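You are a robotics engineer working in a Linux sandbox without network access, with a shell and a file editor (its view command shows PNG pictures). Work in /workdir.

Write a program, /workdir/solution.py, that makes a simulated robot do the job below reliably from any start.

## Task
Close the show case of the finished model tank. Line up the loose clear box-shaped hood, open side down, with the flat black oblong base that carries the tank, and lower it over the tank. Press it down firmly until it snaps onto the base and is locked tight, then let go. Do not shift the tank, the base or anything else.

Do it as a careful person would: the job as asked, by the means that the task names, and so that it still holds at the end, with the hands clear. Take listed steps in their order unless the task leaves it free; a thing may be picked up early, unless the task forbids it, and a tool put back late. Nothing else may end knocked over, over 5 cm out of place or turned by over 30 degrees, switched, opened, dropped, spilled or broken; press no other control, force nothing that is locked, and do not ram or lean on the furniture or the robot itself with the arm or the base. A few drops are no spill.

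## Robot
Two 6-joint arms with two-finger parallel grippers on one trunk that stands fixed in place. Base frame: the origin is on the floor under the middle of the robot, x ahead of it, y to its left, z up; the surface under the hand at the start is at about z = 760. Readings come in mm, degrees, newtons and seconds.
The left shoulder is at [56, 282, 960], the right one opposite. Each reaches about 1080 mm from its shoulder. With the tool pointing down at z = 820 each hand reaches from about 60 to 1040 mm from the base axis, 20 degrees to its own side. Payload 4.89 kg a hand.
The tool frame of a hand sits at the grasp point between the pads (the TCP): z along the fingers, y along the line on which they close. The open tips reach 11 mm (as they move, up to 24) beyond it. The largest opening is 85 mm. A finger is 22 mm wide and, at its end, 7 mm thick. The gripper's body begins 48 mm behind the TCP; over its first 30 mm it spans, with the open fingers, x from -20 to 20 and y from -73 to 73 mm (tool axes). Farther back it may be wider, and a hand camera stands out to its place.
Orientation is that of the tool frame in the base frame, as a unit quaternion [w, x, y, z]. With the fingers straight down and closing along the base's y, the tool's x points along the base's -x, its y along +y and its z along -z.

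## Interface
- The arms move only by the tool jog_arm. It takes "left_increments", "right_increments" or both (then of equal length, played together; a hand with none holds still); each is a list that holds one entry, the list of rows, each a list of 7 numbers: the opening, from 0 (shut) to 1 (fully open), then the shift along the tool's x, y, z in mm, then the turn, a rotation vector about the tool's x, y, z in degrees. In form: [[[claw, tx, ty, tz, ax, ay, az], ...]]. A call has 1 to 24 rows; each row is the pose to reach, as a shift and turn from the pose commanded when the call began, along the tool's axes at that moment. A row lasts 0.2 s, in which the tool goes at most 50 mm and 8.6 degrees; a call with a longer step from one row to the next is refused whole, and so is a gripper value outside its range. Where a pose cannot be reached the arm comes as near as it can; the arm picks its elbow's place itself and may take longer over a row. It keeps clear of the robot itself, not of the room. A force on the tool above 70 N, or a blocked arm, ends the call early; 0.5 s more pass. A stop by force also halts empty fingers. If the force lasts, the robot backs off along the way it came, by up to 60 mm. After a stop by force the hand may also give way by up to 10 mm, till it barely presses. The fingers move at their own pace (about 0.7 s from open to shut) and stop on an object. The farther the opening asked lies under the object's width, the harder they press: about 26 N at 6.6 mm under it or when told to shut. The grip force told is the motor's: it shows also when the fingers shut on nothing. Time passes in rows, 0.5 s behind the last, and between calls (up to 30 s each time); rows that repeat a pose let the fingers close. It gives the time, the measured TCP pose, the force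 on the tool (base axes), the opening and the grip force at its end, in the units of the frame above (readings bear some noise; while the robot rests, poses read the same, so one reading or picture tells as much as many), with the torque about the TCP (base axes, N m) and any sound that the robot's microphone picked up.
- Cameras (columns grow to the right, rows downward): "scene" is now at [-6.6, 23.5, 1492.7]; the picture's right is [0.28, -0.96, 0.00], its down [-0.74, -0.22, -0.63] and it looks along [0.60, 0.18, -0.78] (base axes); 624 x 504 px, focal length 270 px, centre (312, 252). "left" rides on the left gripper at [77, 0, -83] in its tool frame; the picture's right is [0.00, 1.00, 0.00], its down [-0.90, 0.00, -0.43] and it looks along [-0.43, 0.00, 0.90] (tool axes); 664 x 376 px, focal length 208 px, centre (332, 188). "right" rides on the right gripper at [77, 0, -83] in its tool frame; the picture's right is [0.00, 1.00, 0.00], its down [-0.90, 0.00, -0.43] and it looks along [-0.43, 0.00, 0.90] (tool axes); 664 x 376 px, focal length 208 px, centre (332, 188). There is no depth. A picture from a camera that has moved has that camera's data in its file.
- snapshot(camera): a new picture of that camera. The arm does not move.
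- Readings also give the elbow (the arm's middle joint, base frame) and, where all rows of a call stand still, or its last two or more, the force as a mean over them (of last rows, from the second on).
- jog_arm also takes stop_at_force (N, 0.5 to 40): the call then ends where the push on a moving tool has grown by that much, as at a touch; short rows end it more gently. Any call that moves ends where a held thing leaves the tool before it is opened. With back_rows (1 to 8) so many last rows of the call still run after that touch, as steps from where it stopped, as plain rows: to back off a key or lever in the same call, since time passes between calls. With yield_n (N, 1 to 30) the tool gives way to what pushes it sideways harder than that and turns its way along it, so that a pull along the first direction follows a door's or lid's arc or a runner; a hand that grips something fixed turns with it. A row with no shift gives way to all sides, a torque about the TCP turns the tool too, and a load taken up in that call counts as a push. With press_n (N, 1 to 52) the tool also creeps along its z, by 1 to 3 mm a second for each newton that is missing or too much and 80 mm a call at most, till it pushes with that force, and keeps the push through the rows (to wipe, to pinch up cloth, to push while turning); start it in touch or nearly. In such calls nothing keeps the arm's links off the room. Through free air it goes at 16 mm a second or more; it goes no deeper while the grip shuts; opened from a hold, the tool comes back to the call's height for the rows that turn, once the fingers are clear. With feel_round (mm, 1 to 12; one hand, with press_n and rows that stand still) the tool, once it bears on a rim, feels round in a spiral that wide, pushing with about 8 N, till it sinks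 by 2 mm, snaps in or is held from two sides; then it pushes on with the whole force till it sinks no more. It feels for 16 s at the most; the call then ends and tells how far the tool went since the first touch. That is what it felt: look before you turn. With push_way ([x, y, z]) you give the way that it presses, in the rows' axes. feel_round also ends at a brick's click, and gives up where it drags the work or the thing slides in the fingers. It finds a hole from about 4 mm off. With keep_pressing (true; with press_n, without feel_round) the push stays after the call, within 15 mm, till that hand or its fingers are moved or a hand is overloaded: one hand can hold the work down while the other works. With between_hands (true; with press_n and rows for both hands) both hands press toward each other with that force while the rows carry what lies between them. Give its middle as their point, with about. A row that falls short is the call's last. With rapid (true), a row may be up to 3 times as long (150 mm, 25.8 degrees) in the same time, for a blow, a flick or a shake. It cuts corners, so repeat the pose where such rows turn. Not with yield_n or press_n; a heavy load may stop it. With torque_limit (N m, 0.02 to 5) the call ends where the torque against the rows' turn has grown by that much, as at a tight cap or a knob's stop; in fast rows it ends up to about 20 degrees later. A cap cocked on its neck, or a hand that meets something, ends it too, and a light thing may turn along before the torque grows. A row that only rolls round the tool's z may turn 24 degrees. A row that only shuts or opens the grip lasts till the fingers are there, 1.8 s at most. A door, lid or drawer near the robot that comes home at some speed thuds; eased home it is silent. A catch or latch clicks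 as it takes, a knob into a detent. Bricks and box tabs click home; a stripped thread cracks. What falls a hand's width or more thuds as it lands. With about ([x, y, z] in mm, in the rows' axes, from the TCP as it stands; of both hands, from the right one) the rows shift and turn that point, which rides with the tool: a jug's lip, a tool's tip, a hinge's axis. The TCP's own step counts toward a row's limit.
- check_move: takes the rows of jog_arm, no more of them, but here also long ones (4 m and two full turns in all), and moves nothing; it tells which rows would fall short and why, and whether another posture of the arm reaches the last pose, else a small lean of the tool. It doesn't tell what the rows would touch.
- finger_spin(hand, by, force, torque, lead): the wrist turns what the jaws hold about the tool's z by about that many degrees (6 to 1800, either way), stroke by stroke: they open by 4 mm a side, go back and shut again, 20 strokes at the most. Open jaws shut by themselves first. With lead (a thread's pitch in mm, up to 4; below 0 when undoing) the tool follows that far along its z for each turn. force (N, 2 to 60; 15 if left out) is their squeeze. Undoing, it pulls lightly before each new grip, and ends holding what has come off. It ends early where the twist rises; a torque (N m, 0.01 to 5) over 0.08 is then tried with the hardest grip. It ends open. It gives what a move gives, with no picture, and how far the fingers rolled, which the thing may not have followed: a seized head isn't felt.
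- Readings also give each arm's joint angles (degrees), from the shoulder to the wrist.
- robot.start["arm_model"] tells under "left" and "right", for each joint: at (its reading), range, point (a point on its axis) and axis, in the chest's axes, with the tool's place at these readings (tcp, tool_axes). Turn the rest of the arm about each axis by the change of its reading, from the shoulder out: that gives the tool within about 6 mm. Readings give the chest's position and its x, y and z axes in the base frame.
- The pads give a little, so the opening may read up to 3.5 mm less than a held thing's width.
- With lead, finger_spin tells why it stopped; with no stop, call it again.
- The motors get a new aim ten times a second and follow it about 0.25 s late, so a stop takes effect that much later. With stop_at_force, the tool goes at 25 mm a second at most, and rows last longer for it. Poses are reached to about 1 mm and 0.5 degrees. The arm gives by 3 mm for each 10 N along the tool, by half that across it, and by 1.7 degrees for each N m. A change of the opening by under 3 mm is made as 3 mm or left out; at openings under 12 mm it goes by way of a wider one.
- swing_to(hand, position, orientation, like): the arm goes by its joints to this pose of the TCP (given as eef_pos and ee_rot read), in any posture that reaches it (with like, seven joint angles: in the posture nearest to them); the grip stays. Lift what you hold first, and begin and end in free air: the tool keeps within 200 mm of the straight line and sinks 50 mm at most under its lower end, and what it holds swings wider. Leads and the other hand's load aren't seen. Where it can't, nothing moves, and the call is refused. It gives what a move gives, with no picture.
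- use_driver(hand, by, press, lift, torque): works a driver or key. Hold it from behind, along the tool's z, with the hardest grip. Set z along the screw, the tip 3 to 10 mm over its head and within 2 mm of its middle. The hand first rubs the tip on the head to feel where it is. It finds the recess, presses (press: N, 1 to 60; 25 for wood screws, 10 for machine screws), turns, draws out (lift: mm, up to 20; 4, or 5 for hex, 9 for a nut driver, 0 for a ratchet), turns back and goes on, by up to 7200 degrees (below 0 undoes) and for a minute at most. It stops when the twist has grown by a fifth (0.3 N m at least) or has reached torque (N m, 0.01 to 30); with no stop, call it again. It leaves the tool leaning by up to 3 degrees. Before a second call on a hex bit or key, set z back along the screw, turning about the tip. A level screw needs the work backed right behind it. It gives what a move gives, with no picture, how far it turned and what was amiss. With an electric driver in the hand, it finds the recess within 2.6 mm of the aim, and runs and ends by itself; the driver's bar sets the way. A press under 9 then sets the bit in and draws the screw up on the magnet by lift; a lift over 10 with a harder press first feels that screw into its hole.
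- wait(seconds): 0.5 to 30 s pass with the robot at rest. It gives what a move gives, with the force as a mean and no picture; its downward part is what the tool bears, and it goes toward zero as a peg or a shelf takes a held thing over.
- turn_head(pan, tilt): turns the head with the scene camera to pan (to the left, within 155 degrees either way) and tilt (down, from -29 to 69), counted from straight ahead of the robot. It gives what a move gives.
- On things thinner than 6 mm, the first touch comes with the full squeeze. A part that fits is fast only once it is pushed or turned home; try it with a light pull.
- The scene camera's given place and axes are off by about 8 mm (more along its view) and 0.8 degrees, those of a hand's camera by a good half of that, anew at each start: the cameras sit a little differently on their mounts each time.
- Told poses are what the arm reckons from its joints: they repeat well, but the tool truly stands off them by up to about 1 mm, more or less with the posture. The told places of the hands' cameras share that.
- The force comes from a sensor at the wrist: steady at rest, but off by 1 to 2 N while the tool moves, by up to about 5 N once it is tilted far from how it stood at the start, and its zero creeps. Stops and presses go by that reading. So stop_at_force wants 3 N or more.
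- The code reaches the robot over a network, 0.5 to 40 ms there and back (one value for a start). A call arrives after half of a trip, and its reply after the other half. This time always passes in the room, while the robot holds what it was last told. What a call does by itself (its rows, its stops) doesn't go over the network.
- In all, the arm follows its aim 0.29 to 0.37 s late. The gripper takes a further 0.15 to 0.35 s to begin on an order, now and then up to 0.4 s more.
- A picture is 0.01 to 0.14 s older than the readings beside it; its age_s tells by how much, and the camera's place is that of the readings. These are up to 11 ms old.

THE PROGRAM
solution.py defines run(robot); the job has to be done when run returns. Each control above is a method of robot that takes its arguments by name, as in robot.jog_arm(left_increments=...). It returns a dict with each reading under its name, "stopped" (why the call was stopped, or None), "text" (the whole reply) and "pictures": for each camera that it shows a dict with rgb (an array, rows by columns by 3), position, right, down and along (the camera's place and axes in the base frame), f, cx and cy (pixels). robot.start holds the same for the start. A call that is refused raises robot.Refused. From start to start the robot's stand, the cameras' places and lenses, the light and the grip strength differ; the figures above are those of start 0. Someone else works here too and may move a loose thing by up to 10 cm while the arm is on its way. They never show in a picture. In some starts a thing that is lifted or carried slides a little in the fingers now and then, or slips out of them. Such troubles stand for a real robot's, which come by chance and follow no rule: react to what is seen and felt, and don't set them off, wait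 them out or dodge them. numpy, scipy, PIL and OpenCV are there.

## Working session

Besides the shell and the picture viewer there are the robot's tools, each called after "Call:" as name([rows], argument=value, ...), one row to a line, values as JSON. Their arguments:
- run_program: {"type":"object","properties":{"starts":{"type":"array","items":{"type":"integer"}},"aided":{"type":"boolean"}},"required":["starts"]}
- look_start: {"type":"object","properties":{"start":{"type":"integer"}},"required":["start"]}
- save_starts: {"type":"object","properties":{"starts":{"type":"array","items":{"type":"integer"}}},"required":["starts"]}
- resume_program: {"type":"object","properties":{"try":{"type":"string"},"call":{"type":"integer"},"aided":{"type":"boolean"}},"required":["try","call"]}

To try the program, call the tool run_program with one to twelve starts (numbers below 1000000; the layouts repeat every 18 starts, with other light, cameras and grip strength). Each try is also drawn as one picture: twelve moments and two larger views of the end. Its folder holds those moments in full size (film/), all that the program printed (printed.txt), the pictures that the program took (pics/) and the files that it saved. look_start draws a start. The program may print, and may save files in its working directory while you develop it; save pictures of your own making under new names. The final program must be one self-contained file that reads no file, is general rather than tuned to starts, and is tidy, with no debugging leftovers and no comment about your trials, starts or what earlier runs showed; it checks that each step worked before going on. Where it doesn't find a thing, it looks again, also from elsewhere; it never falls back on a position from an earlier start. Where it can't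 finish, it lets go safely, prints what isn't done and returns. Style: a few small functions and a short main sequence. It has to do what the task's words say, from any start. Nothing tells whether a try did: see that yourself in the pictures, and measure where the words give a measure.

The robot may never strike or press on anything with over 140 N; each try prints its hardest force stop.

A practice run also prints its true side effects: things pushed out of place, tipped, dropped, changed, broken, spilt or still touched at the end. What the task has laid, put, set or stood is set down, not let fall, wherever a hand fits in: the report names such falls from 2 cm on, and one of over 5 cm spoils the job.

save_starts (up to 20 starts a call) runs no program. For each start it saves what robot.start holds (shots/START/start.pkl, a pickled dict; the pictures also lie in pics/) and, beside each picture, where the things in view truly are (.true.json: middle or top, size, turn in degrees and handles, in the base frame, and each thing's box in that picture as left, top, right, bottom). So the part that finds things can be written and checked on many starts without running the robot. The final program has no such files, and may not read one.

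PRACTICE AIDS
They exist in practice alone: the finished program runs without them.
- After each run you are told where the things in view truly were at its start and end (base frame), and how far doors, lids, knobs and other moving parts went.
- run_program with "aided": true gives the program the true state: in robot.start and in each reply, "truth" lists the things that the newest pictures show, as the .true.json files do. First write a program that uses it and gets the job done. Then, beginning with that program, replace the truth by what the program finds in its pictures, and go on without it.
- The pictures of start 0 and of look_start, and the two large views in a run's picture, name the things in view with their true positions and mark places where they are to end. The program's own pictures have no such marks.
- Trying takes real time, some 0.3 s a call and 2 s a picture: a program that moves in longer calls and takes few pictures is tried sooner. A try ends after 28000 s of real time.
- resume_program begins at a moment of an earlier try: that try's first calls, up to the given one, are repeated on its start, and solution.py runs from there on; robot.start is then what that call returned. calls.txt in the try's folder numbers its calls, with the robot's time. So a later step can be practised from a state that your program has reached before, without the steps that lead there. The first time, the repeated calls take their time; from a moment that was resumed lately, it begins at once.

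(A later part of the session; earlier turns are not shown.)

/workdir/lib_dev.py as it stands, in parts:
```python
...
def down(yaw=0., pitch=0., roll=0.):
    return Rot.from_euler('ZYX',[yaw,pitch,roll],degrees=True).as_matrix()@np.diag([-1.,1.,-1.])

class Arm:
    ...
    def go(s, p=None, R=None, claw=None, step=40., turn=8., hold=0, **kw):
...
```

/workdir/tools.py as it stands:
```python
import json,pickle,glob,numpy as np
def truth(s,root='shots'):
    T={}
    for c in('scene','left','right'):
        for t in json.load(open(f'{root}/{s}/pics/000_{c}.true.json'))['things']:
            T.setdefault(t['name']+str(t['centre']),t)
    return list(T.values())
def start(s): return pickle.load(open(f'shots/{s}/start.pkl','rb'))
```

```bash
cd /workdir; for s in 1 3 4 5 7 11 12; do echo == $s; grep -E "OFF|^low|  low|touch|press[0-9]|shut" runs/005_start$s/out.txt | cut -c1-125; done
```

```text
== 1
OFF (1, 0, 0)
shut [619.8, -50.3, 794.6] [-0.8, 0.4, 0.4] [-0.07, -0.13, 0.01] 78.7 40.1  
low [780.8, 79.9, 812.6] [-0.1, 0.0, -0.5] [-0.01, -0.02, 0.02] 78.7 39.6  
    low show case hood ([781.0, 80.0, 799.0], 90.0, 0)
touch [780.6, 79.1, 811.4] [-0.3, 0.5, 0.5] [-0.03, -0.14, 0.02] 78.7 39.8  much as was asked; the commanded pose now li 
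press8 [780.9, 79.0, 811.2] [-1.1, 0.6, 7.9] [0.03, 0.03, 0.01] 78.7 40.3  
press12 [781.5, 78.9, 811.3] [-1.7, 1.0, 11.3] [0.03, 0.06, 0.02] 78.7 39.8  
press16 [781.7, 78.8, 811.2] [-1.6, 0.8, 16.5] [0.07, 0.12, 0.01] 78.7 40.2  
press20 [782.0, 78.7, 811.2] [-1.5, 0.9, 18.5] [0.08, 0.19, 0.01] 78.7 40.0  
== 3
OFF (3, 0, 0)
shut [670.1, -50.3, 794.2] [0.0, 0.1, 0.5] [-0.02, -0.12, -0.06] 78.8 30.1  
low [834.2, 79.1, 815.1] [-1.3, 1.3, 25.1] [-0.01, 0.08, 0.0] 78.8 30.9  
    low show case ([832.0, 80.0, 766.0], 90.0, 0)
    low show case hood ([833.0, 80.0, 796.0], 90.0, 1)
    low finished model tank ([816.0, 79.0, 783.0], 90.0, 0)
touch [835.1, 79.0, 804.2] [0.2, 0.7, 26.1] [0.11, 0.0, -0.02] 78.8 30.6  
press8 [834.6, 79.1, 804.4] [1.7, -0.5, 6.6] [0.08, -0.28, -0.02] 78.8 30.5  
press12 [834.3, 79.0, 804.4] [0.2, 0.6, 10.9] [-0.01, -0.42, -0.03] 78.8 30.8  
press16 [834.0, 78.7, 802.3] [-2.9, 1.7, 16.4] [0.02, -0.21, -0.02] 78.8 30.5  snap
== 4
OFF (0, 1, 0)
shut [720.0, -50.1, 794.2] [-0.4, -0.6, 0.4] [0.07, -0.03, -0.01] 78.8 39.3  
low [880.2, 81.2, 812.2] [0.2, 0.2, -1.1] [-0.03, 0.04, 0.01] 78.8 39.3  
    low show case hood ([880.0, 81.0, 804.0], 90.0, 0)
touch [880.2, 81.3, 806.1] [0.5, 0.0, 0.8] [-0.03, 0.12, 0.0] 78.8 39.6  much as was asked; the commanded pose now li 
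press8 [880.2, 81.4, 805.7] [-0.4, 0.6, 6.6] [-0.25, 0.17, -0.02] 78.8 40.0  
press12 [880.4, 80.6, 805.5] [-1.3, 0.7, 11.0] [-0.38, 0.22, -0.03] 78.8 39.8  
press16 [880.4, 80.4, 805.3] [0.7, 0.5, 14.2] [-0.51, 0.3, -0.02] 78.8 39.5  
press20 [880.4, 80.2, 802.2] [-3.0, 0.4, 19.9] [0.12, 0.32, -0.01] 78.8 40.1  snap
== 5
OFF (0, 2, 0)
shut [619.6, -50.4, 794.3] [-1.1, -0.1, -0.3] [-0.01, -0.17, 0.01] 78.7 42.4  
low [779.6, 81.8, 812.4] [-0.6, 0.4, -1.5] [-0.05, -0.06, 0.01] 78.7 42.7  
    low show case hood ([780.0, 82.0, 804.0], 90.0, 0)
touch [780.2, 81.5, 806.2] [-0.4, 0.3, 0.4] [-0.09, -0.06, 0.0] 78.7 42.2  much as was asked; the commanded pose now li 
press8 [780.4, 81.4, 806.1] [-1.1, 0.6, 7.5] [-0.07, 0.06, -0.01] 78.7 42.5  
press12 [780.4, 81.3, 806.0] [0.1, 1.3, 11.2] [-0.12, 0.13, 0.0] 78.7 42.5  
press16 [780.5, 81.0, 805.9] [-0.1, 1.2, 14.7] [-0.07, 0.22, -0.02] 78.7 42.9  
press20 [780.5, 80.9, 805.9] [-0.7, -0.3, 18.7] [-0.07, 0.23, -0.02] 78.7 42.4  
== 7
OFF (0, 0, 1)
shut [669.7, -49.7, 794.1] [-0.1, 0.3, -0.3] [-0.09, -0.1, -0.01] 78.8 41.8  
low [829.6, 80.6, 812.0] [0.2, 0.2, -1.0] [-0.01, 0.03, 0.03] 78.8 41.1  
    low show case hood ([830.0, 80.0, 804.0], 91.0, 0)
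touch [829.8, 80.3, 806.1] [0.4, -0.3, 0.0] [0.04, -0.03, 0.01] 78.8 41.2  much as was asked; the commanded pose now li 
press8 [830.1, 80.2, 806.0] [-1.1, 0.2, 6.9] [0.06, 0.06, 0.01] 78.8 41.2  
press12 [830.3, 80.1, 806.0] [0.7, -0.4, 10.2] [0.07, 0.13, 0.01] 78.8 41.5  
press16 [830.6, 79.9, 805.9] [-0.3, 0.1, 15.3] [0.08, 0.19, 0.01] 78.8 41.3  
press20 [830.9, 79.8, 805.8] [-1.9, 0.9, 20.5] [0.08, 0.26, 0.0] 78.8 41.6  
== 11
OFF (-4, 0, 0)
shut [669.9, -50.0, 794.7] [-0.3, 0.4, 0.8] [-0.1, -0.05, -0.03] 78.8 30.3  
low [825.6, 79.9, 812.7] [-0.3, 0.6, -0.2] [-0.07, -0.03, 0.01] 78.8 29.5  
    low show case hood ([826.0, 80.0, 804.0], 90.0, 0)
touch [826.5, 79.9, 806.6] [0.2, 0.4, 0.6] [-0.06, 0.03, 0.01] 78.8 29.7  much as was asked; the commanded pose now li 
press8 [826.7, 79.8, 806.5] [-0.7, 0.9, 7.0] [-0.06, 0.07, -0.01] 78.8 30.1  
press12 [826.7, 79.5, 806.4] [-0.1, 1.3, 10.8] [-0.08, 0.1, 0.01] 78.8 30.6  
press16 [826.9, 79.3, 804.3] [-2.5, -0.4, 14.8] [-0.01, -0.31, 0.02] 78.8 30.5  
press20 [827.1, 79.3, 804.3] [-1.6, 0.5, 20.2] [-0.03, -0.21, 0.01] 78.8 30.1  
== 12
OFF (-2, 0, 0)
shut [620.5, -49.7, 793.6] [-0.3, -1.0, 1.5] [0.11, -0.1, -0.02] 78.9 22.1  
low [778.7, 79.0, 811.3] [-0.1, 0.3, -1.2] [-0.02, -0.04, 0.02] 78.9 23.4  
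    low show case hood ([778.0, 79.0, 804.0], 90.0, 0)
touch [778.8, 78.9, 805.6] [-0.5, -0.7, 0.1] [0.07, -0.09, 0.03] 78.9 22.1  much as was asked; the commanded pose now li 
press8 [778.7, 79.0, 805.4] [0.2, -0.6, 7.4] [0.12, 0.01, 0.02] 78.9 22.9  
press12 [779.1, 78.8, 805.4] [-1.6, -0.1, 11.3] [0.13, 0.04, 0.03] 78.9 23.0  
press16 [779.3, 78.7, 805.3] [-0.6, -0.2, 14.7] [0.13, 0.05, 0.03] 78.9 22.8  
press20 [779.9, 78.8, 803.1] [-1.2, 0.4, 18.0] [0.07, 0.04, 0.02] 78.9 23.0  
```

```bash
cd /workdir; cat >> tools.py <<'E'
from scipy.spatial.transform import Rotation as Rot
def log(run): return pickle.load(open(f'runs/{run}/log.pkl','rb'))
def tool(r,side='left'):
    w,x,y,z=r[side+'_ee_rot']; return np.array(r[side+'_eef_pos']),Rot.from_quat([x,y,z,w]).as_matrix()
def cam(p): return np.array(p['position']),np.array([p['right'],p['down'],p['along']]).T
def thing(r,n):
    for t in r['truth']:
        if t['name']==n: return t
E
python3 -c "
from tools import *
np.set_printoptions(precision=2,suppress=True)
for s in [1,2,3,4,5,6]:
    M=[]
    for r in log(f'005_start{s}'):
        p,R=tool(r['last']); c,C=cam(r['pictures']['left'])
        M.append([*(R.T@(c-p)),*Rot.from_matrix(R.T@C@Rot.from_euler('ZX',[90,-25.4],degrees=True).as_matrix().T).as_rotvec(degrees=True)])
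    M=np.array(M); print(s,M.mean(0),M.std(0))
print([r['tag'] for r in log('005_start1')])
from PIL import Image
W=Image.new('RGB',(1800,1380))
for i,s in enumerate([1,3,5,7,12,13]):
    r=[r for r in log(f'005_start{s}') if r['tag']=='over'][0]
    W.paste(Image.fromarray(r['pictures']['left']['rgb']).crop((182,30,482,375)).resize((600,690),Image.BICUBIC),(i%3*600,i//3*690))
W.save('pics/v.png')
"
```

```text
1 [ 77.65   0.87 -83.32   0.02  -0.08  -0.06] [0.32 0.33 0.15 0.04 0.02 0.05]
2 [ 77.01  -1.01 -83.32  -0.04  -0.05   0.  ] [0.29 0.18 0.2  0.05 0.04 0.03]
3 [ 76.03   0.45 -83.35   0.05  -0.15   0.03] [0.3  0.36 0.18 0.03 0.05 0.02]
4 [ 77.67  -0.89 -83.35   0.08  -0.12  -0.02] [0.34 0.32 0.15 0.04 0.05 0.03]
5 [ 76.97   1.03 -83.32  -0.09  -0.11   0.05] [0.31 0.21 0.16 0.02 0.04 0.04]
6 [ 77.15  -0.85 -83.35   0.05  -0.1    0.04] [0.37 0.21 0.17 0.03 0.05 0.04]
['survey', 'survey', 'base', 'base', 'base', 'hood', 'hood', 'hood', 'grip', 'lift', 'over', 'low', 'pressed', 'end']
```

View /workdir/pics/v.png

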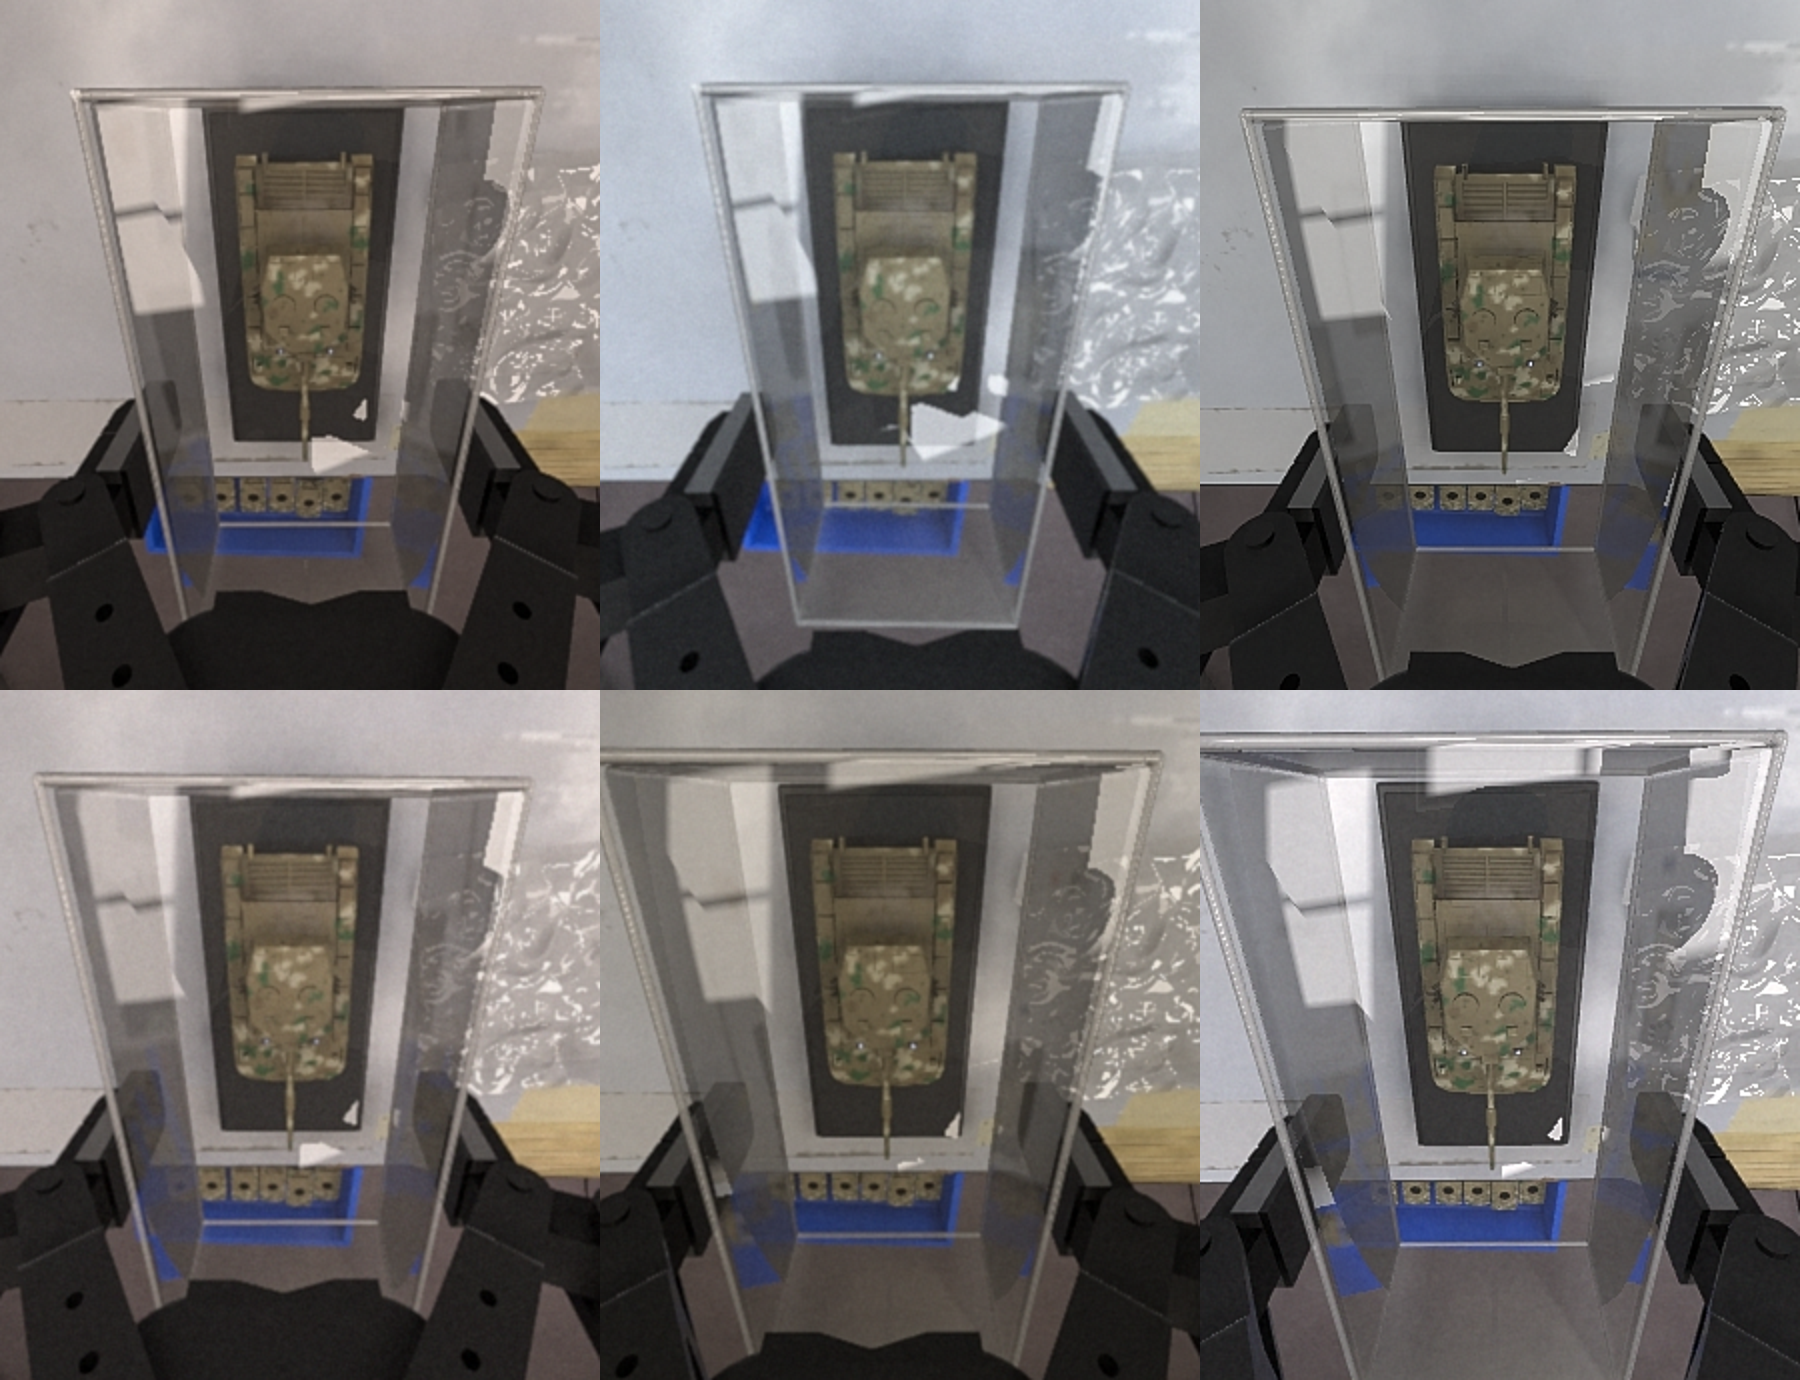

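```bash
cd /workdir; cat > b1.py <<'E'
from tools import *
from scipy.ndimage import map_coordinates, gaussian_filter1d
from scipy.optimize import least_squares
np.set_printoptions(precision=2,suppress=True,linewidth=150)
def rz(a): return Rot.from_euler('z',a,degrees=True).as_matrix()
def proj(pic,d,P,dv=None):
    c,C=cam(pic)
    if dv is not None: c=c+dv
    c=c+C@d[:3]; C=C@Rot.from_rotvec(d[3:6],degrees=True).as_matrix()
    q=(P-c)@C
    return q[...,:2]/q[...,2:]*pic['f']+[pic['cx']-.5,pic['cy']-.5]
def outline(pic,b,inset=3.,h1=8.):
    c,_=cam(pic); c=rz(b[3]).T@(c-b[:3]); out=[]
    for ax,sg in((0,1),(0,-1),(1,1),(1,-1)):
        H=(85,40)
        e,z=max(((H[ax],0),(H[ax],h1),(H[ax]-inset,12)),key=lambda k:(k[0]-sg*c[ax])/(c[2]-k[1]))
        t=np.arange(-H[1-ax]+5,H[1-ax]-4.9,2.5); P=np.zeros((len(t),3)); P[:,ax]=sg*e; P[:,1-ax]=t; P[:,2]=z
        N=np.zeros(3); N[ax]=sg; T=np.zeros(3); T[1-ax]=1
        out.append((P,N,T,z))
    return out
def measure(pic,d,b,w):
    g=pic['rgb'].astype(float).mean(2); res=[]
    for k,(P,N,T,z) in enumerate(outline(pic,b)):
        W=lambda X:proj(pic,d,X@rz(b[3]).T+b[:3])
        u=W(P); t=W(P+T)-u; t/=np.linalg.norm(t,axis=1)[:,None]; n=t[:,::-1]*[1,-1]; n*=np.sign(((W(P+N)-u)*n).sum(1))[:,None]
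        s=np.arange(-w-4,w+4.01,.25)
        X=u[:,None,None]+n[:,None,None]*s[None,:,None,None]+t[:,None,None]*np.array([-1,0,1.])[None,None,:,None]
        pr=map_coordinates(g,[X[...,1],X[...,0]],order=1,cval=np.nan).mean(2)
        gr=gaussian_filter1d(pr,3,axis=1,order=1); gr[:,:16]=0; gr[:,-16:]=0; gr=np.nan_to_num(gr)
        i=gr.argmax(1).clip(16,len(s)-17); r=np.arange(len(i))
        a,m,c=gr[r,i-1],gr[r,i],gr[r,i+1]
        o=s[i]+.25*.5*(a-c)/(a-2*m+c-1e-9)
        ok=(pr[r,i-10]<.5*pr[r,i+10])&(pr[r,i+10]>90)&(pr[r,i-10]<75)&(abs(o)<w)
        res.append((k,z,P[ok],(u+n*o[:,None])[ok],n[ok]))
    return res
def fit(pics,b0,sv=0.15):
    x=np.r_[np.zeros(6),b0,0,np.zeros(3*len(pics))]
    def res(x,M,split=False):
        R=[]
        for j,(pic,m) in enumerate(zip(pics,M)):
            for k,z,P,u,n in m:
                R.append(((proj(pic,x[:6],P@rz(x[9]).T+x[6:9],x[11+3*j:14+3*j])-u)*n).sum(1)+x[10])
        if split: return R
        return np.r_[np.concatenate(R)/.5,x[:3]/5,x[3:6]/.5,(x[8]-760)/2,x[10]/.3,x[11:]/sv]
    for w in(12,6,3,2):
        M=[measure(p,x[:6],x[6:10],w) for p in pics]
        x=least_squares(res,x,args=(M,),loss='soft_l1').x
    return x,M,res(x,M,True)
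if __name__=='__main__':
  for s in [1,2,3,4,5,6,7,9,10,11,12,13]:
    L=log(f'005_start{s}'); pics=[r['pictures']['left'] for r in L if r['tag'] in('base','survey')]
    c=thing(L[2],'show case')['centre']
    x,M,R=fit(pics,[c[0],c[1],760,0])
    print(s,'cam',x[:6],'base',x[6:10]-[c[0],c[1],760,0],'bias %.2f'%x[10],'dv',np.abs(x[11:]).max().round(2),'rms',np.std(np.concatenate(R)).round(2))
    if s in(1,5,13):
        for j in range(len(pics)): print('    ',[(int(m[1]),len(r),round(float(np.median(r)),2) if len(r) else 0,round(float(np.std(r)),2) if len(r) else 0) for m,r in zip(M[j],R[4*j:])])
E
python3 b1.py
```

```text
1 cam [-1.7   0.09 -6.8   0.12  0.06  0.36] base [-1.02  1.05 -1.36  0.07] bias -0.30 dv 0.09 rms 0.11
     [(12, 27, 0.12, 0.06), (0, 29, 0.05, 0.07), (8, 65, -0.04, 0.12), (0, 65, -0.07, 0.09)]
     [(8, 28, -0.03, 0.05), (0, 29, 0.02, 0.05), (0, 65, -0.0, 0.1), (8, 65, -0.02, 0.07)]
     [(12, 27, 0.04, 0.06), (0, 29, 0.07, 0.1), (8, 65, -0.08, 0.11), (8, 65, -0.06, 0.08)]
     [(12, 18, -0.12, 0.04), (8, 29, -0.05, 0.05), (8, 38, 0.14, 0.08), (0, 65, 0.02, 0.12)]
     [(12, 18, -0.11, 0.06), (8, 29, -0.06, 0.05), (0, 65, 0.03, 0.12), (8, 39, 0.15, 0.06)]
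2 cam [ 0.81 -0.74  3.32  0.36 -0.66  0.04] base [-0.53 -0.15 -4.85 -0.06] bias -0.14 dv 0.17 rms 0.14
3 cam [-2.91 -3.42  0.55 -0.21  0.37  0.21] base [ 0.8  -0.4  -2.98 -0.03] bias -0.54 dv 0.23 rms 0.12
4 cam [-0.98 -0.82 -3.    0.28  0.32  0.1 ] base [-1.13 -0.97 -5.53  0.12] bias -0.26 dv 0.23 rms 0.12
5 cam [-1.7  -7.96 -0.58 -0.4  -0.12  0.13] base [-0.59  1.32 -3.78 -0.16] bias -0.18 dv 0.37 rms 0.14
     [(12, 27, 0.08, 0.02), (0, 29, 0.09, 0.03), (8, 65, -0.05, 0.14), (0, 65, -0.04, 0.07)]
     [(8, 28, -0.01, 0.05), (0, 29, 0.05, 0.03), (0, 65, -0.12, 0.11), (8, 65, -0.08, 0.09)]
     [(12, 27, 0.12, 0.08), (0, 29, 0.15, 0.05), (8, 65, -0.12, 0.13), (8, 65, -0.1, 0.1)]
     [(12, 23, -0.15, 0.06), (8, 29, -0.11, 0.05), (8, 28, 0.22, 0.07), (0, 65, 0.06, 0.11)]
     [(12, 25, -0.08, 0.07), (8, 15, -0.13, 0.03), (0, 65, 0.09, 0.08), (8, 33, 0.22, 0.08)]
6 cam [-5.73 -5.75 -7.56  0.06 -0.05 -0.1 ] base [ 0.15 -0.93 -1.45  0.06] bias -0.26 dv 0.28 rms 0.15
7 cam [ 1.28 -1.64 -3.86  0.24  0.83 -0.06] base [ 0.41  1.07 -5.97 -0.14] bias -0.43 dv 0.19 rms 0.12
9 cam [ 2.81  0.24  3.52 -0.23 -0.35 -0.2 ] base [ 0.38  1.31 -2.77  0.05] bias -0.47 dv 0.29 rms 0.11
10 cam [-1.47  8.95  6.57  0.01 -0.14  0.12] base [-0.06  0.07 -2.1  -0.1 ] bias -0.25 dv 0.15 rms 0.12
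11 cam [-3.9  -4.92  9.09  0.03  0.56 -0.08] base [ 0.26 -1.22 -6.39 -0.06] bias -0.31 dv 0.19 rms 0.14
12 cam [ 3.54 -3.81  4.01 -0.14  0.28 -0.08] base [-1.16 -1.3  -5.26 -0.07] bias -0.39 dv 0.88 rms 0.12
13 cam [ 2.86 -4.03  8.63  0.12  0.05  0.47] base [-1.08 -0.1  -2.33 -0.1 ] bias -0.21 dv 0.25 rms 0.15
     [(12, 26, 0.23, 0.05), (0, 29, 0.17, 0.06), (8, 65, -0.03, 0.13), (0, 65, -0.0, 0.09)]
     [(8, 27, -0.06, 0.04), (0, 29, -0.02, 0.08), (8, 65, -0.07, 0.19), (8, 65, -0.1, 0.14)]
     [(12, 27, 0.12, 0.11), (0, 29, 0.12, 0.12), (8, 65, -0.11, 0.13), (8, 65, -0.09, 0.09)]
     [(12, 26, -0.11, 0.06), (8, 29, -0.06, 0.05), (8, 31, 0.16, 0.06), (0, 55, 0.04, 0.09)]
     [(12, 25, -0.07, 0.08), (8, 25, -0.06, 0.04), (0, 65, 0.07, 0.08), (8, 28, 0.22, 0.12)]
```

```bash
cd /workdir; cat > b2.py <<'E'
from b1 import *
def proj2(pic,d,P,dv,k1,fs,pp):
    c,C=cam(pic); c=c+dv
    c=c+C@d[:3]; C=C@Rot.from_rotvec(d[3:6],degrees=True).as_matrix()
    q=(P-c)@C; q=q[:,:2]/q[:,2:]; q=q*(1+k1*(q**2).sum(1))[:,None]
    return q*pic['f']*(1+fs)+[pic['cx']-.5,pic['cy']-.5]+pp
for s in [1,2,3,4,5,6,7,9,10,11,12,13]:
    L=log(f'005_start{s}'); pics=[r['pictures']['left'] for r in L if r['tag'] in('base','survey')]
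    c=thing(L[2],'show case')['centre']
    x,M,R=fit(pics,[c[0],c[1],760,0])
    def res(y,pr,split=False):
        x=y[:-7]; k1,fs,d12,d8,d0,dl,dw=y[-7:]; R=[]
        for j,(pic,m) in enumerate(zip(pics,M)):
            for k,z,P,u,n in m:
                P=P.copy(); P[:,2]+={12:d12,8:d8,0:d0}[z]; P[:,0]*=1+dl/170; P[:,1]*=1+dw/80
                R.append(((proj2(pic,x[:6],P@rz(x[9]).T+x[6:9],x[11+3*j:14+3*j],k1,fs,0)-u)*n).sum(1)+x[10])
        if split: return np.concatenate(R)
        return np.r_[np.concatenate(R)/.3,x[:3]/5,x[3:6]/.5,(x[8]-760)/2,x[10]/.3,x[11:]/.2,y[-7:]/pr]
    for pr in([.1,.02,1e-3,1e-3,1e-3,1e-3,1e-3],[.1,.02,2,2,2,1,1]):
        y=least_squares(res,np.r_[x,np.zeros(7)],args=(np.array(pr),),loss='soft_l1',x_scale='jac').x
        print(s,'z %.1f bias %.2f k1 %.4f fs %.4f'%(y[8]-760,y[10],y[-7],y[-6]),y[-5:],'rms %.3f'%res(y,1,True).std(),'dv %.2f'%y[11:-7].std(),end=' | ')
    print()
E
python3 b2.py
```

```text
1 z -2.1 bias -0.36 k1 -0.0028 fs 0.0061 [ 0. -0.  0.  0. -0.] rms 0.107 dv 0.16 | 1 z 0.1 bias -0.18 k1 -0.0031 fs 0.0033 [-0.95 -0.53  2.07  0.01 -0.39] rms 0.086 dv 0.08 | 
2 z -6.5 bias -0.15 k1 0.0012 fs 0.0017 [ 0. -0.  0.  0. -0.] rms 0.133 dv 0.18 | 2 z -0.4 bias -0.05 k1 0.0019 fs 0.0012 [-1.08 -1.3   2.76  0.25  0.11] rms 0.109 dv 0.10 | 
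3 z -4.5 bias -0.51 k1 -0.0024 fs 0.0002 [ 0. -0.  0.  0. -0.] rms 0.118 dv 0.16 | 3 z 0.5 bias -0.48 k1 0.0009 fs 0.0013 [-0.34 -0.62  1.99 -0.16  0.01] rms 0.100 dv 0.09 | 
4 z -5.7 bias -0.34 k1 0.0009 fs 0.0087 [ 0. -0.  0.  0. -0.] rms 0.108 dv 0.18 | 4 z -1.1 bias -0.27 k1 -0.0053 fs 0.0081 [-0.26 -2.03  0.73 -0.76  0.23] rms 0.086 dv 0.08 | 
5 z -5.7 bias -0.18 k1 0.0030 fs 0.0015 [ 0. -0.  0.  0. -0.] rms 0.130 dv 0.26 | 5 z 0.3 bias -0.22 k1 0.0002 fs 0.0038 [-0.94 -0.64  3.62  1.11  0.48] rms 0.093 dv 0.13 | 
6 z -2.4 bias -0.34 k1 0.0001 fs 0.0072 [ 0. -0.  0.  0. -0.] rms 0.136 dv 0.28 | 6 z 0.9 bias -0.04 k1 0.0015 fs -0.0000 [-0.97 -0.1   3.8   0.42 -0.42] rms 0.103 dv 0.08 | 
7 z -6.9 bias -0.43 k1 -0.0028 fs 0.0011 [ 0. -0.  0.  0. -0.] rms 0.112 dv 0.16 | 7 z -0.6 bias -0.43 k1 -0.0006 fs 0.0022 [-0.63 -1.37  1.39 -0.22  0.2 ] rms 0.097 dv 0.07 | 
9 z -3.8 bias -0.46 k1 -0.0030 fs 0.0007 [ 0. -0.  0.  0. -0.] rms 0.102 dv 0.17 | 9 z 0.3 bias -0.50 k1 -0.0003 fs 0.0038 [-0.73 -0.5   2.06  0.23  0.12] rms 0.092 dv 0.11 | 
10 z -3.0 bias -0.28 k1 -0.0023 fs 0.0035 [ 0. -0.  0.  0. -0.] rms 0.108 dv 0.15 | 10 z 0.4 bias -0.24 k1 0.0008 fs 0.0027 [-0.61 -0.72  2.73  0.73  0.34] rms 0.094 dv 0.10 | 
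11 z -6.7 bias -0.35 k1 -0.0071 fs 0.0078 [ 0. -0.  0.  0. -0.] rms 0.126 dv 0.26 | 11 z 0.7 bias -0.37 k1 -0.0037 fs 0.0095 [-0.17 -0.79  2.67 -0.19  0.24] rms 0.101 dv 0.15 | 
12 z -6.5 bias -0.42 k1 -0.0076 fs 0.0046 [ 0. -0.  0.  0. -0.] rms 0.116 dv 0.28 | 12 z -0.7 bias -0.32 k1 -0.0096 fs 0.0055 [-1.27 -1.21  1.97 -0.23 -0.25] rms 0.093 dv 0.22 | 
13 z -3.6 bias -0.26 k1 -0.0034 fs 0.0043 [ 0. -0.  0.  0. -0.] rms 0.136 dv 0.27 | 13 z 1.1 bias 0.02 k1 -0.0011 fs 0.0008 [-0.9  -0.03  4.27  0.2  -0.48] rms 0.105 dv 0.09 | 
```

```bash
cd /workdir; cat lib_dev.py > solution.py; cat >> solution.py <<'E'
def run(robot):
    a=Arm(robot,'left'); log=[]
    def shot(tag):
        r=robot.snapshot(camera='left'); r['last']=a.last; r['tag']=tag; r['cmd']=(a.p.copy(),a.R.copy()); log.append(r)
    def rest():
        a.last=robot.wait(seconds=0.5); shot('rest')
    b=np.array([880,80,0.])
    a.go(b+[-50,0,950],down(),hold=1); shot('far')
    a.go(b+[0,0,860],down(40),hold=1); shot('far')
    a.go(b+[0,0,860],down(-40),hold=1); shot('far')
    a.go(b+[0,0,860],down(),hold=1); shot('go'); rest(); rest()
    for d in([.3,0,0],[.3,0,0],[0,.3,0],[0,.3,0],[-1,0,0],[0,-1,0],[0,0,0],[0,0,0]):
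        a.go(a.p+d,hold=1); shot('step')
    rest()
    a.go(R=down(.3),hold=1); shot('yaw')
    a.go(R=down(0),hold=1); shot('yaw')
    for k in range(3):
        a.go(a.p-[0,0,10],step=2,stop_at_force=4); shot('desc')
    rest()
    pickle.dump(log,open('log.pkl','wb'))
E
python3 -m py_compile solution.py && echo ok
```

```text
ok
```

Call:
run_program(starts=[8])

```text
start 8: the program ran to its end; ended at 30 s after 42 calls; force stops 0; side effects: none; picture: runs/006_start8/film.png
truly, at the start (base frame, mm): show case middle [880.0, 80.0, 766.0], turned 90.0 degrees; model turret middle [615.0, 283.0, 773.0], turned 91.0 degrees; model turret middle [615.0, 336.0, 773.0], turned 92.0 degrees; grey turret tray middle [615.0, 335.0, 768.0], turned 90.0 degrees; model turret middle [615.0, 388.0, 773.0], turned 92.0 degrees; masking tape middle [605.0, 165.0, 772.0], turned 110.0 degrees; zero button middle [568.0, 60.0, 807.0], slid to -0.0 (shut 0.0, open 4.0); dusting brush middle [738.0, 205.0, 765.0], turned 94.0 degrees; count button middle [568.0, 25.0, 807.0], slid to -0.0 (shut 0.0, open 5.0); inspection stamp middle [590.0, -150.0, 794.0], turned 98.0 degrees; tally counter middle [573.0, 40.0, 782.0], turned 90.0 degrees; ink pad middle [625.0, -250.0, 768.0], turned 90.0 degrees; model tank hull middle [859.0, 310.0, 771.0], turned 88.0 degrees; model tank hull middle [864.0, 364.0, 771.0], turned 87.0 degrees; show case hood middle [720.0, -50.0, 786.0], turned 90.0 degrees; nearly empty bag of model parts middle [875.0, 196.0, 765.0]
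truly, at the end (base frame, mm): show case middle [880.0, 80.0, 766.0], turned 90.0 degrees; model turret middle [895.0, 80.0, 796.0], turned 90.0 degrees; finished model tank middle [865.0, 80.0, 783.0], turned 90.0 degrees; nearly empty bag of model parts middle [875.0, 196.0, 765.0]; show case hood middle [720.0, -50.0, 786.0], turned 90.0 degrees; dusting brush middle [738.0, 205.0, 765.0], turned 94.0 degrees; model tank hull middle [859.0, 310.0, 771.0], turned 88.0 degrees; bench scale tare button middle [948.0, -166.0, 779.0], slid to -0.0 (shut 0.0, open 2.0); model tank hull middle [864.0, 364.0, 771.0], turned 87.0 degrees; masking tape middle [605.0, 165.0, 772.0], turned 110.0 degrees; bench scale middle [865.0, -225.0, 769.0], turned 93.0 degrees; zero button middle [568.0, 60.0, 807.0], slid to -0.0 (shut 0.0, open 4.0); tally counter middle [573.0, 40.0, 782.0], turned 90.0 degrees; count button middle [568.0, 25.0, 807.0], slid to -0.0 (shut 0.0, open 5.0); inspection stamp middle [590.0, -150.0, 794.0], turned 98.0 degrees; ink pad middle [625.0, -250.0, 768.0], turned 90.0 degrees
truly, parts that move: zero button slides from 0 (shut) to 4 (open) mm: -0 at the start, -0 to -0 on the way, -0 at the end; count button slides from 0 (shut) to 5 (open) mm: -0 at the start, -0 to -0 on the way, -0 at the end; bench scale tare button slides from 0 (shut) to 2 (open) mm: -0 at the start, -0 to -0 on the way, -0 at the end
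```

```bash
cd /workdir; sed -i 's/((H\[ax\],0),(H\[ax\],h1),(H\[ax\]-inset,12))/((H[ax],2.5),(H[ax],7.3),(H[ax]-inset,11.3))/' b1.py; cat > b3.py <<'E'
from b1 import *
L=log('006_start8'); pics=[r['pictures']['left'] for r in L]
x,M,R=fit(pics,[880,80,760,0],sv=.5)
print(x[:11], np.concatenate(R).std())
offs=np.array([r['cmd'][1].T@(cam(r['pictures']['left'])[0]-r['cmd'][0]) for r in L]); off=offs[3:].mean(0)
C0=L[3]['cmd'][1].T@cam(pics[3])[1]
for j,r in enumerate(L):
    p,R=r['cmd']; c,C=cam(r['pictures']['left']); q,Q=tool(r['last'])
    print('%5s'%r['tag'],'tcp-cmd',q-p,'cam-cmd',c-p-R@off,'rot',Rot.from_matrix(C@C0.T@R.T).as_rotvec(degrees=True),'seen-cam',x[11+3*j:14+3*j])
E
python3 b3.py
```

```text
[ -3.19   2.44   2.81   0.73  -0.28  -0.35 881.55  80.06 760.2    0.12  -0.18] 0.09406712296405256
  far tcp-cmd [-0.6  0.  -0.4] cam-cmd [-0.15 -0.41 -0.31] rot [ 0.04  0.12 -0.09] seen-cam [-0.04  0.23 -0.36]
  far tcp-cmd [-0.8  0.9 -0.5] cam-cmd [ 0.08 -0.52 -0.41] rot [0.03 0.05 0.04] seen-cam [-0.03  0.06 -0.03]
  far tcp-cmd [-0.5  0.6 -0.4] cam-cmd [-0.22  0.84 -0.41] rot [-0.03 -0.02 -0.  ] seen-cam [-0.04  0.04  0.16]
   go tcp-cmd [-0.6  0.6 -0.3] cam-cmd [-0.15 -0.01 -0.31] rot [ 0. -0.  0.] seen-cam [-0.09  0.    0.05]
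 rest tcp-cmd [-0.6  0.6 -0.3] cam-cmd [-0.15 -0.01 -0.31] rot [-0.   -0.   -0.04] seen-cam [-0.1   0.06  0.04]
 rest tcp-cmd [-0.6  0.6 -0.3] cam-cmd [-0.15 -0.01 -0.31] rot [-0.   -0.   -0.04] seen-cam [-0.09  0.05  0.05]
 step tcp-cmd [ 0.   0.4 -0.1] cam-cmd [ 0.25 -0.01  0.09] rot [-0.01 -0.01 -0.03] seen-cam [ 0.01 -0.02  0.06]
 step tcp-cmd [-0.3  0.3 -0.1] cam-cmd [-0.15 -0.01  0.09] rot [-0.01 -0.01 -0.03] seen-cam [ 0.1  -0.05  0.01]
 step tcp-cmd [-0.3  0.  -0.1] cam-cmd [-0.15 -0.31  0.09] rot [-0.01 -0.01 -0.03] seen-cam [ 0.09 -0.04 -0.01]
 step tcp-cmd [-0.3 -0.3 -0.1] cam-cmd [-0.15 -0.61  0.09] rot [-0.01 -0.01 -0.03] seen-cam [ 0.09 -0.05 -0.01]
 step tcp-cmd [-0.3 -0.2 -0.3] cam-cmd [-0.05 -0.61  0.09] rot [-0.01  0.02 -0.04] seen-cam [ 0.08 -0.06 -0.07]
 step tcp-cmd [-0.2  0.8 -0.2] cam-cmd [-0.05  0.39  0.19] rot [-0.01  0.   -0.04] seen-cam [ 0.12 -0.03 -0.04]
 step tcp-cmd [-0.2  0.8 -0.2] cam-cmd [-0.05  0.39  0.19] rot [-0.01  0.   -0.04] seen-cam [ 0.12 -0.03 -0.06]
 step tcp-cmd [-0.2  0.8 -0.2] cam-cmd [-0.05  0.39  0.19] rot [-0.01  0.   -0.04] seen-cam [ 0.12 -0.03 -0.02]
 rest tcp-cmd [-0.2  0.8 -0.2] cam-cmd [-0.05  0.39  0.19] rot [-0.01  0.   -0.04] seen-cam [ 0.12 -0.02 -0.01]
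  yaw tcp-cmd [-0.2  0.8 -0.2] cam-cmd [-0.05  0.79  0.19] rot [-0.01  0.   -0.34] seen-cam [ 0.12 -0.03 -0.03]
  yaw tcp-cmd [-0.2  0.8 -0.2] cam-cmd [-0.05  0.39  0.19] rot [-0.01  0.   -0.04] seen-cam [ 0.12 -0.02 -0.03]
 desc tcp-cmd [-0.1  0.  -0.3] cam-cmd [ 0.25 -0.31 -0.21] rot [-0.01 -0.02 -0.04] seen-cam [-0.12 -0.01 -0.  ]
 desc tcp-cmd [-0.2  0.1 -0.6] cam-cmd [ 0.05 -0.01 -0.61] rot [ 0.01  0.01 -0.05] seen-cam [-0.06 -0.26  0.13]
 desc tcp-cmd [ 0.   0.1 -0.5] cam-cmd [ 0.35 -0.41 -0.01] rot [ 0.01  0.03 -0.04] seen-cam [-0.29  0.11  0.01]
 rest tcp-cmd [ 0.   0.1 -0.2] cam-cmd [ 0.35 -0.41  0.19] rot [ 0.    0.01 -0.04] seen-cam [-0.27  0.09  0.1 ]
```

```bash
cd /workdir; cat lib_dev.py > solution.py; cat >> solution.py <<'E'
def run(robot):
    a=Arm(robot,'left'); log=[]
    def shot(tag):
        r=robot.snapshot(camera='left'); del r['pictures']['left']['rgb']; r['last']=a.last; r['tag']=tag; r['cmd']=(a.p.copy(),a.R.copy()); log.append(r)
    b=np.array([880,80,850.])
    a.go(b,down(),hold=1); shot('go')
    for k in [*range(1,9),*range(7,-5,-1)]:
        a.go(b+[0,.25*k,0],down(.12*k),hold=1); shot('y,yaw')
    for k in [*range(1,7),*range(5,-3,-1)]:
        a.go(b+[.25*k,0,0],down(),hold=1); shot('x')
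    rng=np.random.default_rng(0)
    for k in range(8):
        t=b+[*rng.normal(0,.5,2),0]; R=down(rng.normal(0,.2))
        a.go(t+[0,0,8],R); a.go(t,R,step=3,hold=1); shot('updown')
    for k in range(8):
        t=b+[*rng.normal(0,.5,2),0]; R=down(rng.normal(0,.2))
        a.go(t+[0,3,3],down(1.5)@R); a.go(t,R,step=1.5,hold=1); shot('side')
    for k in range(8):
        t=b+[*rng.normal(0,.5,2),0]; R=down(rng.normal(0,.2))
        d=a.R.T@(t-a.p); rv=Rot.from_matrix(a.R.T@R).as_rotvec(degrees=True)
        rows=[[1,*map(float,d+[0,A,0]),*map(float,rv+[0,0,A*.5])] for A in(2,2,-1.6,-1.6,1.3,1.3,-1,-1,.7,.7,-.5,-.5,.3,.3,0,0)]
        a.last=robot.jog_arm(left_increments=[rows]); a.p,a.R=t,R; shot('dither')
    pickle.dump(log,open('log.pkl','wb'))
E
python3 -m py_compile solution.py && echo ok
cat > b4.py <<'E'
from b1 import *
import sys
L=log(sys.argv[1])
off=np.mean([r['cmd'][1].T@(cam(r['pictures']['left'])[0]-r['cmd'][0]) for r in L],0)
C0=Rot.from_matrix([r['cmd'][1].T@cam(r['pictures']['left'])[1] for r in L]).mean().as_matrix()
from collections import defaultdict
D=defaultdict(list)
for r in L:
    p,R=r['cmd']; c,C=cam(r['pictures']['left']); Q=C@C0.T; e=c-Q@off-p
    D[r['tag']].append([*e,*Rot.from_matrix(Q@R.T).as_rotvec(degrees=True),*(tool(r['last'])[0]-p)])
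for k,v in D.items():
    print(k)
    for n,row in zip(['x','y','z','rx','ry','yaw','tx','ty'],np.array(v).T): print('  %3s'%n,' '.join('%5.2f'%q for q in row))
E
```

```text
ok
```

Call:
run_program(starts=[8], aided=true)

```text
start 8: the program ran to its end; ended at 116 s after 134 calls; force stops 0; side effects: none; picture: runs/007_start8/film.png
truly, at the start (base frame, mm): show case middle [880.0, 80.0, 766.0], turned 90.0 degrees; model turret middle [615.0, 283.0, 773.0], turned 91.0 degrees; model turret middle [615.0, 336.0, 773.0], turned 92.0 degrees; grey turret tray middle [615.0, 335.0, 768.0], turned 90.0 degrees; model turret middle [615.0, 388.0, 773.0], turned 92.0 degrees; masking tape middle [605.0, 165.0, 772.0], turned 110.0 degrees; zero button middle [568.0, 60.0, 807.0], slid to -0.0 (shut 0.0, open 4.0); dusting brush middle [738.0, 205.0, 765.0], turned 94.0 degrees; count button middle [568.0, 25.0, 807.0], slid to -0.0 (shut 0.0, open 5.0); inspection stamp middle [590.0, -150.0, 794.0], turned 98.0 degrees; tally counter middle [573.0, 40.0, 782.0], turned 90.0 degrees; ink pad middle [625.0, -250.0, 768.0], turned 90.0 degrees; model tank hull middle [859.0, 310.0, 771.0], turned 88.0 degrees; model tank hull middle [864.0, 364.0, 771.0], turned 87.0 degrees; show case hood middle [720.0, -50.0, 786.0], turned 90.0 degrees; nearly empty bag of model parts middle [875.0, 196.0, 765.0]
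truly, at the end (base frame, mm): show case middle [880.0, 80.0, 766.0], turned 90.0 degrees; model turret middle [895.0, 80.0, 796.0], turned 90.0 degrees; finished model tank middle [865.0, 80.0, 783.0], turned 90.0 degrees; nearly empty bag of model parts middle [875.0, 196.0, 765.0]; dusting brush middle [738.0, 205.0, 765.0], turned 94.0 degrees; show case hood middle [720.0, -50.0, 786.0], turned 90.0 degrees; model tank hull middle [859.0, 310.0, 771.0], turned 88.0 degrees; bench scale tare button middle [948.0, -166.0, 779.0], slid to -0.0 (shut 0.0, open 2.0); masking tape middle [605.0, 165.0, 772.0], turned 110.0 degrees; model tank hull middle [864.0, 364.0, 771.0], turned 87.0 degrees; zero button middle [575.0, 60.0, 807.0], slid to -0.0 (shut 0.0, open 4.0); tally counter middle [577.0, 40.0, 782.0], turned 84.0 degrees; count button middle [571.0, 25.0, 807.0], slid to -0.0 (shut 0.0, open 5.0); bench scale middle [865.0, -225.0, 769.0], turned 93.0 degrees; inspection stamp middle [590.0, -150.0, 794.0], turned 98.0 degrees; ink pad middle [625.0, -250.0, 768.0], turned 90.0 degrees
truly, parts that move: zero button slides from 0 (shut) to 4 (open) mm: -0 at the start, -0 to -0 on the way, -0 at the end; count button slides from 0 (shut) to 5 (open) mm: -0 at the start, -0 to -0 on the way, -0 at the end; bench scale tare button slides from 0 (shut) to 2 (open) mm: -0 at the start, -0 to -0 on the way, -0 at the end
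```

```bash
cd /workdir; python3 b4.py 007_start8
```

```text
go
    x  1.27
    y -0.79
    z -0.29
   rx  0.11
   ry -1.70
  yaw  0.06
   tx -0.20
   ty  0.00
y,yaw
    x  1.24  1.12  1.43  1.43  1.43  1.42  1.04  1.04  1.04  1.04  1.25  1.03  1.05  1.05  1.06  1.06  1.25  1.36  1.56  1.56
    y -1.06 -0.81 -0.60 -0.86 -1.10 -1.35 -0.70 -0.97 -0.72 -0.47 -0.41 -1.22 -0.98 -0.73 -0.19  0.06 -0.96 -0.72 -0.34 -0.01
    z  0.49  0.37  0.47  0.47  0.47  0.37  0.20  0.20  0.20  0.20  0.30  0.37  0.39  0.39  0.40  0.40  0.30  0.40  0.71  0.71
   rx  0.09  0.10  0.10  0.11  0.11  0.11  0.11  0.11  0.11  0.11  0.10  0.11  0.10  0.10  0.08  0.08  0.09  0.08  0.07  0.06
   ry -1.75 -1.74 -1.74 -1.74 -1.74 -1.74 -1.75 -1.75 -1.75 -1.75 -1.76 -1.74 -1.75 -1.75 -1.76 -1.76 -1.76 -1.76 -1.77 -1.77
  yaw -0.05 -0.18  0.20  0.07 -0.05 -0.17  0.25  0.12  0.24  0.36 -0.04  0.10  0.22  0.34 -0.05  0.07  0.19  0.31 -0.07  0.05
   tx -0.20 -0.30 -0.20 -0.20 -0.20 -0.20  0.10  0.10  0.10  0.10  0.10 -0.10 -0.10 -0.10 -0.10 -0.10 -0.20 -0.20 -0.20 -0.20
   ty -0.05  0.10  0.25  0.00 -0.25 -0.50 -0.15 -0.40 -0.25  0.00  0.25 -0.40 -0.15  0.10  0.35  0.60 -0.25  0.10  0.35  0.60
x
    x  0.83  0.57  1.50  1.37  1.11  2.04  2.21  1.38  1.72  1.97  0.83  1.07  1.32  0.85
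    y -0.22 -0.21 -0.24 -0.24 -0.24 -0.13 -0.13 -0.02 -0.01 -0.01 -0.05 -0.04 -0.04 -0.04
    z  0.62  0.61  0.60  0.61  0.60  0.59  0.69  0.51  0.51  0.51  0.92  0.91  0.91  0.59
   rx  0.08  0.09  0.07  0.07  0.07  0.07  0.07  0.09  0.09  0.09  0.07  0.07  0.07  0.07
   ry -1.78 -1.77 -1.76 -1.77 -1.76 -1.75 -1.76 -1.77 -1.77 -1.77 -1.78 -1.77 -1.77 -1.76
  yaw  0.07  0.08  0.07  0.07  0.07  0.08  0.08  0.07  0.07  0.07  0.07  0.08  0.08  0.07
   tx -0.15 -0.40  0.15 -0.10 -0.35  0.50  0.75  0.00  0.25  0.50 -0.35 -0.20  0.05 -0.50
   ty  0.60  0.60  0.70  0.70  0.70  0.70  0.70  0.50  0.60  0.60  0.60  0.70  0.70  0.40
updown
    x  0.71  0.82  1.40  1.58  1.13  0.92  1.36  1.37
    y -0.45 -0.16 -1.00 -0.51 -0.82 -0.67 -0.46 -0.50
    z  0.62  0.82  0.19  0.30  0.51  0.50  0.42 -0.10
   rx  0.07  0.07  0.07  0.07  0.06  0.08  0.06  0.09
   ry -1.78 -1.78 -1.76 -1.76 -1.77 -1.76 -1.77 -1.76
  yaw -0.04  0.02  0.22  0.08  0.33  0.13  0.11 -0.01
   tx -0.36 -0.35  0.15 -0.07 -0.54 -0.43 -0.11  0.02
   ty  0.27  0.57 -0.07  0.21 -0.09 -0.33  0.38  0.23
side
    x  1.34  0.71  1.51  1.80  0.50 -2.63 -4.68 -6.40
    y -0.54 -0.20 -0.47 -0.92  0.03  1.64  1.69  2.13
    z  0.75 -1.46  0.56  0.90  0.18 -0.01 -0.30 -1.11
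   rx  0.04  0.44 -0.06  0.13  0.06 -0.04 -0.47 -0.44
   ry -1.71 -1.35 -1.65 -1.91  5.20  5.97  6.67  7.32
  yaw  0.17  0.24  0.30  0.03 -0.07 -0.22 -0.02 -0.35
   tx  0.00 -0.64  0.10  0.63 -1.07 -4.15 -5.97 -7.94
   ty  0.00  0.53  0.50 -0.21  0.96  2.53  2.31  2.77
dither
    x -7.07 -6.40 -6.51 -6.58 -6.75 -6.83 -7.04 -6.78
    y  2.03  2.18  1.93  2.39  2.49  2.74  1.69  2.33
    z -1.46 -0.60 -0.87 -0.80 -1.18 -1.18 -1.20 -1.16
   rx -0.43 -0.39 -0.39 -0.41 -0.50 -0.42 -0.48 -0.49
   ry  7.19  7.22  7.19  7.04  7.20  7.20  7.12  7.08
  yaw -0.59 -0.62 -0.36 -0.55 -0.53 -0.60 -0.35 -0.19
   tx -8.50 -7.90 -8.16 -8.25 -8.18 -8.35 -8.49 -8.00
   ty  2.64  3.00  2.80  3.19  3.38  3.44  2.44  3.37
```

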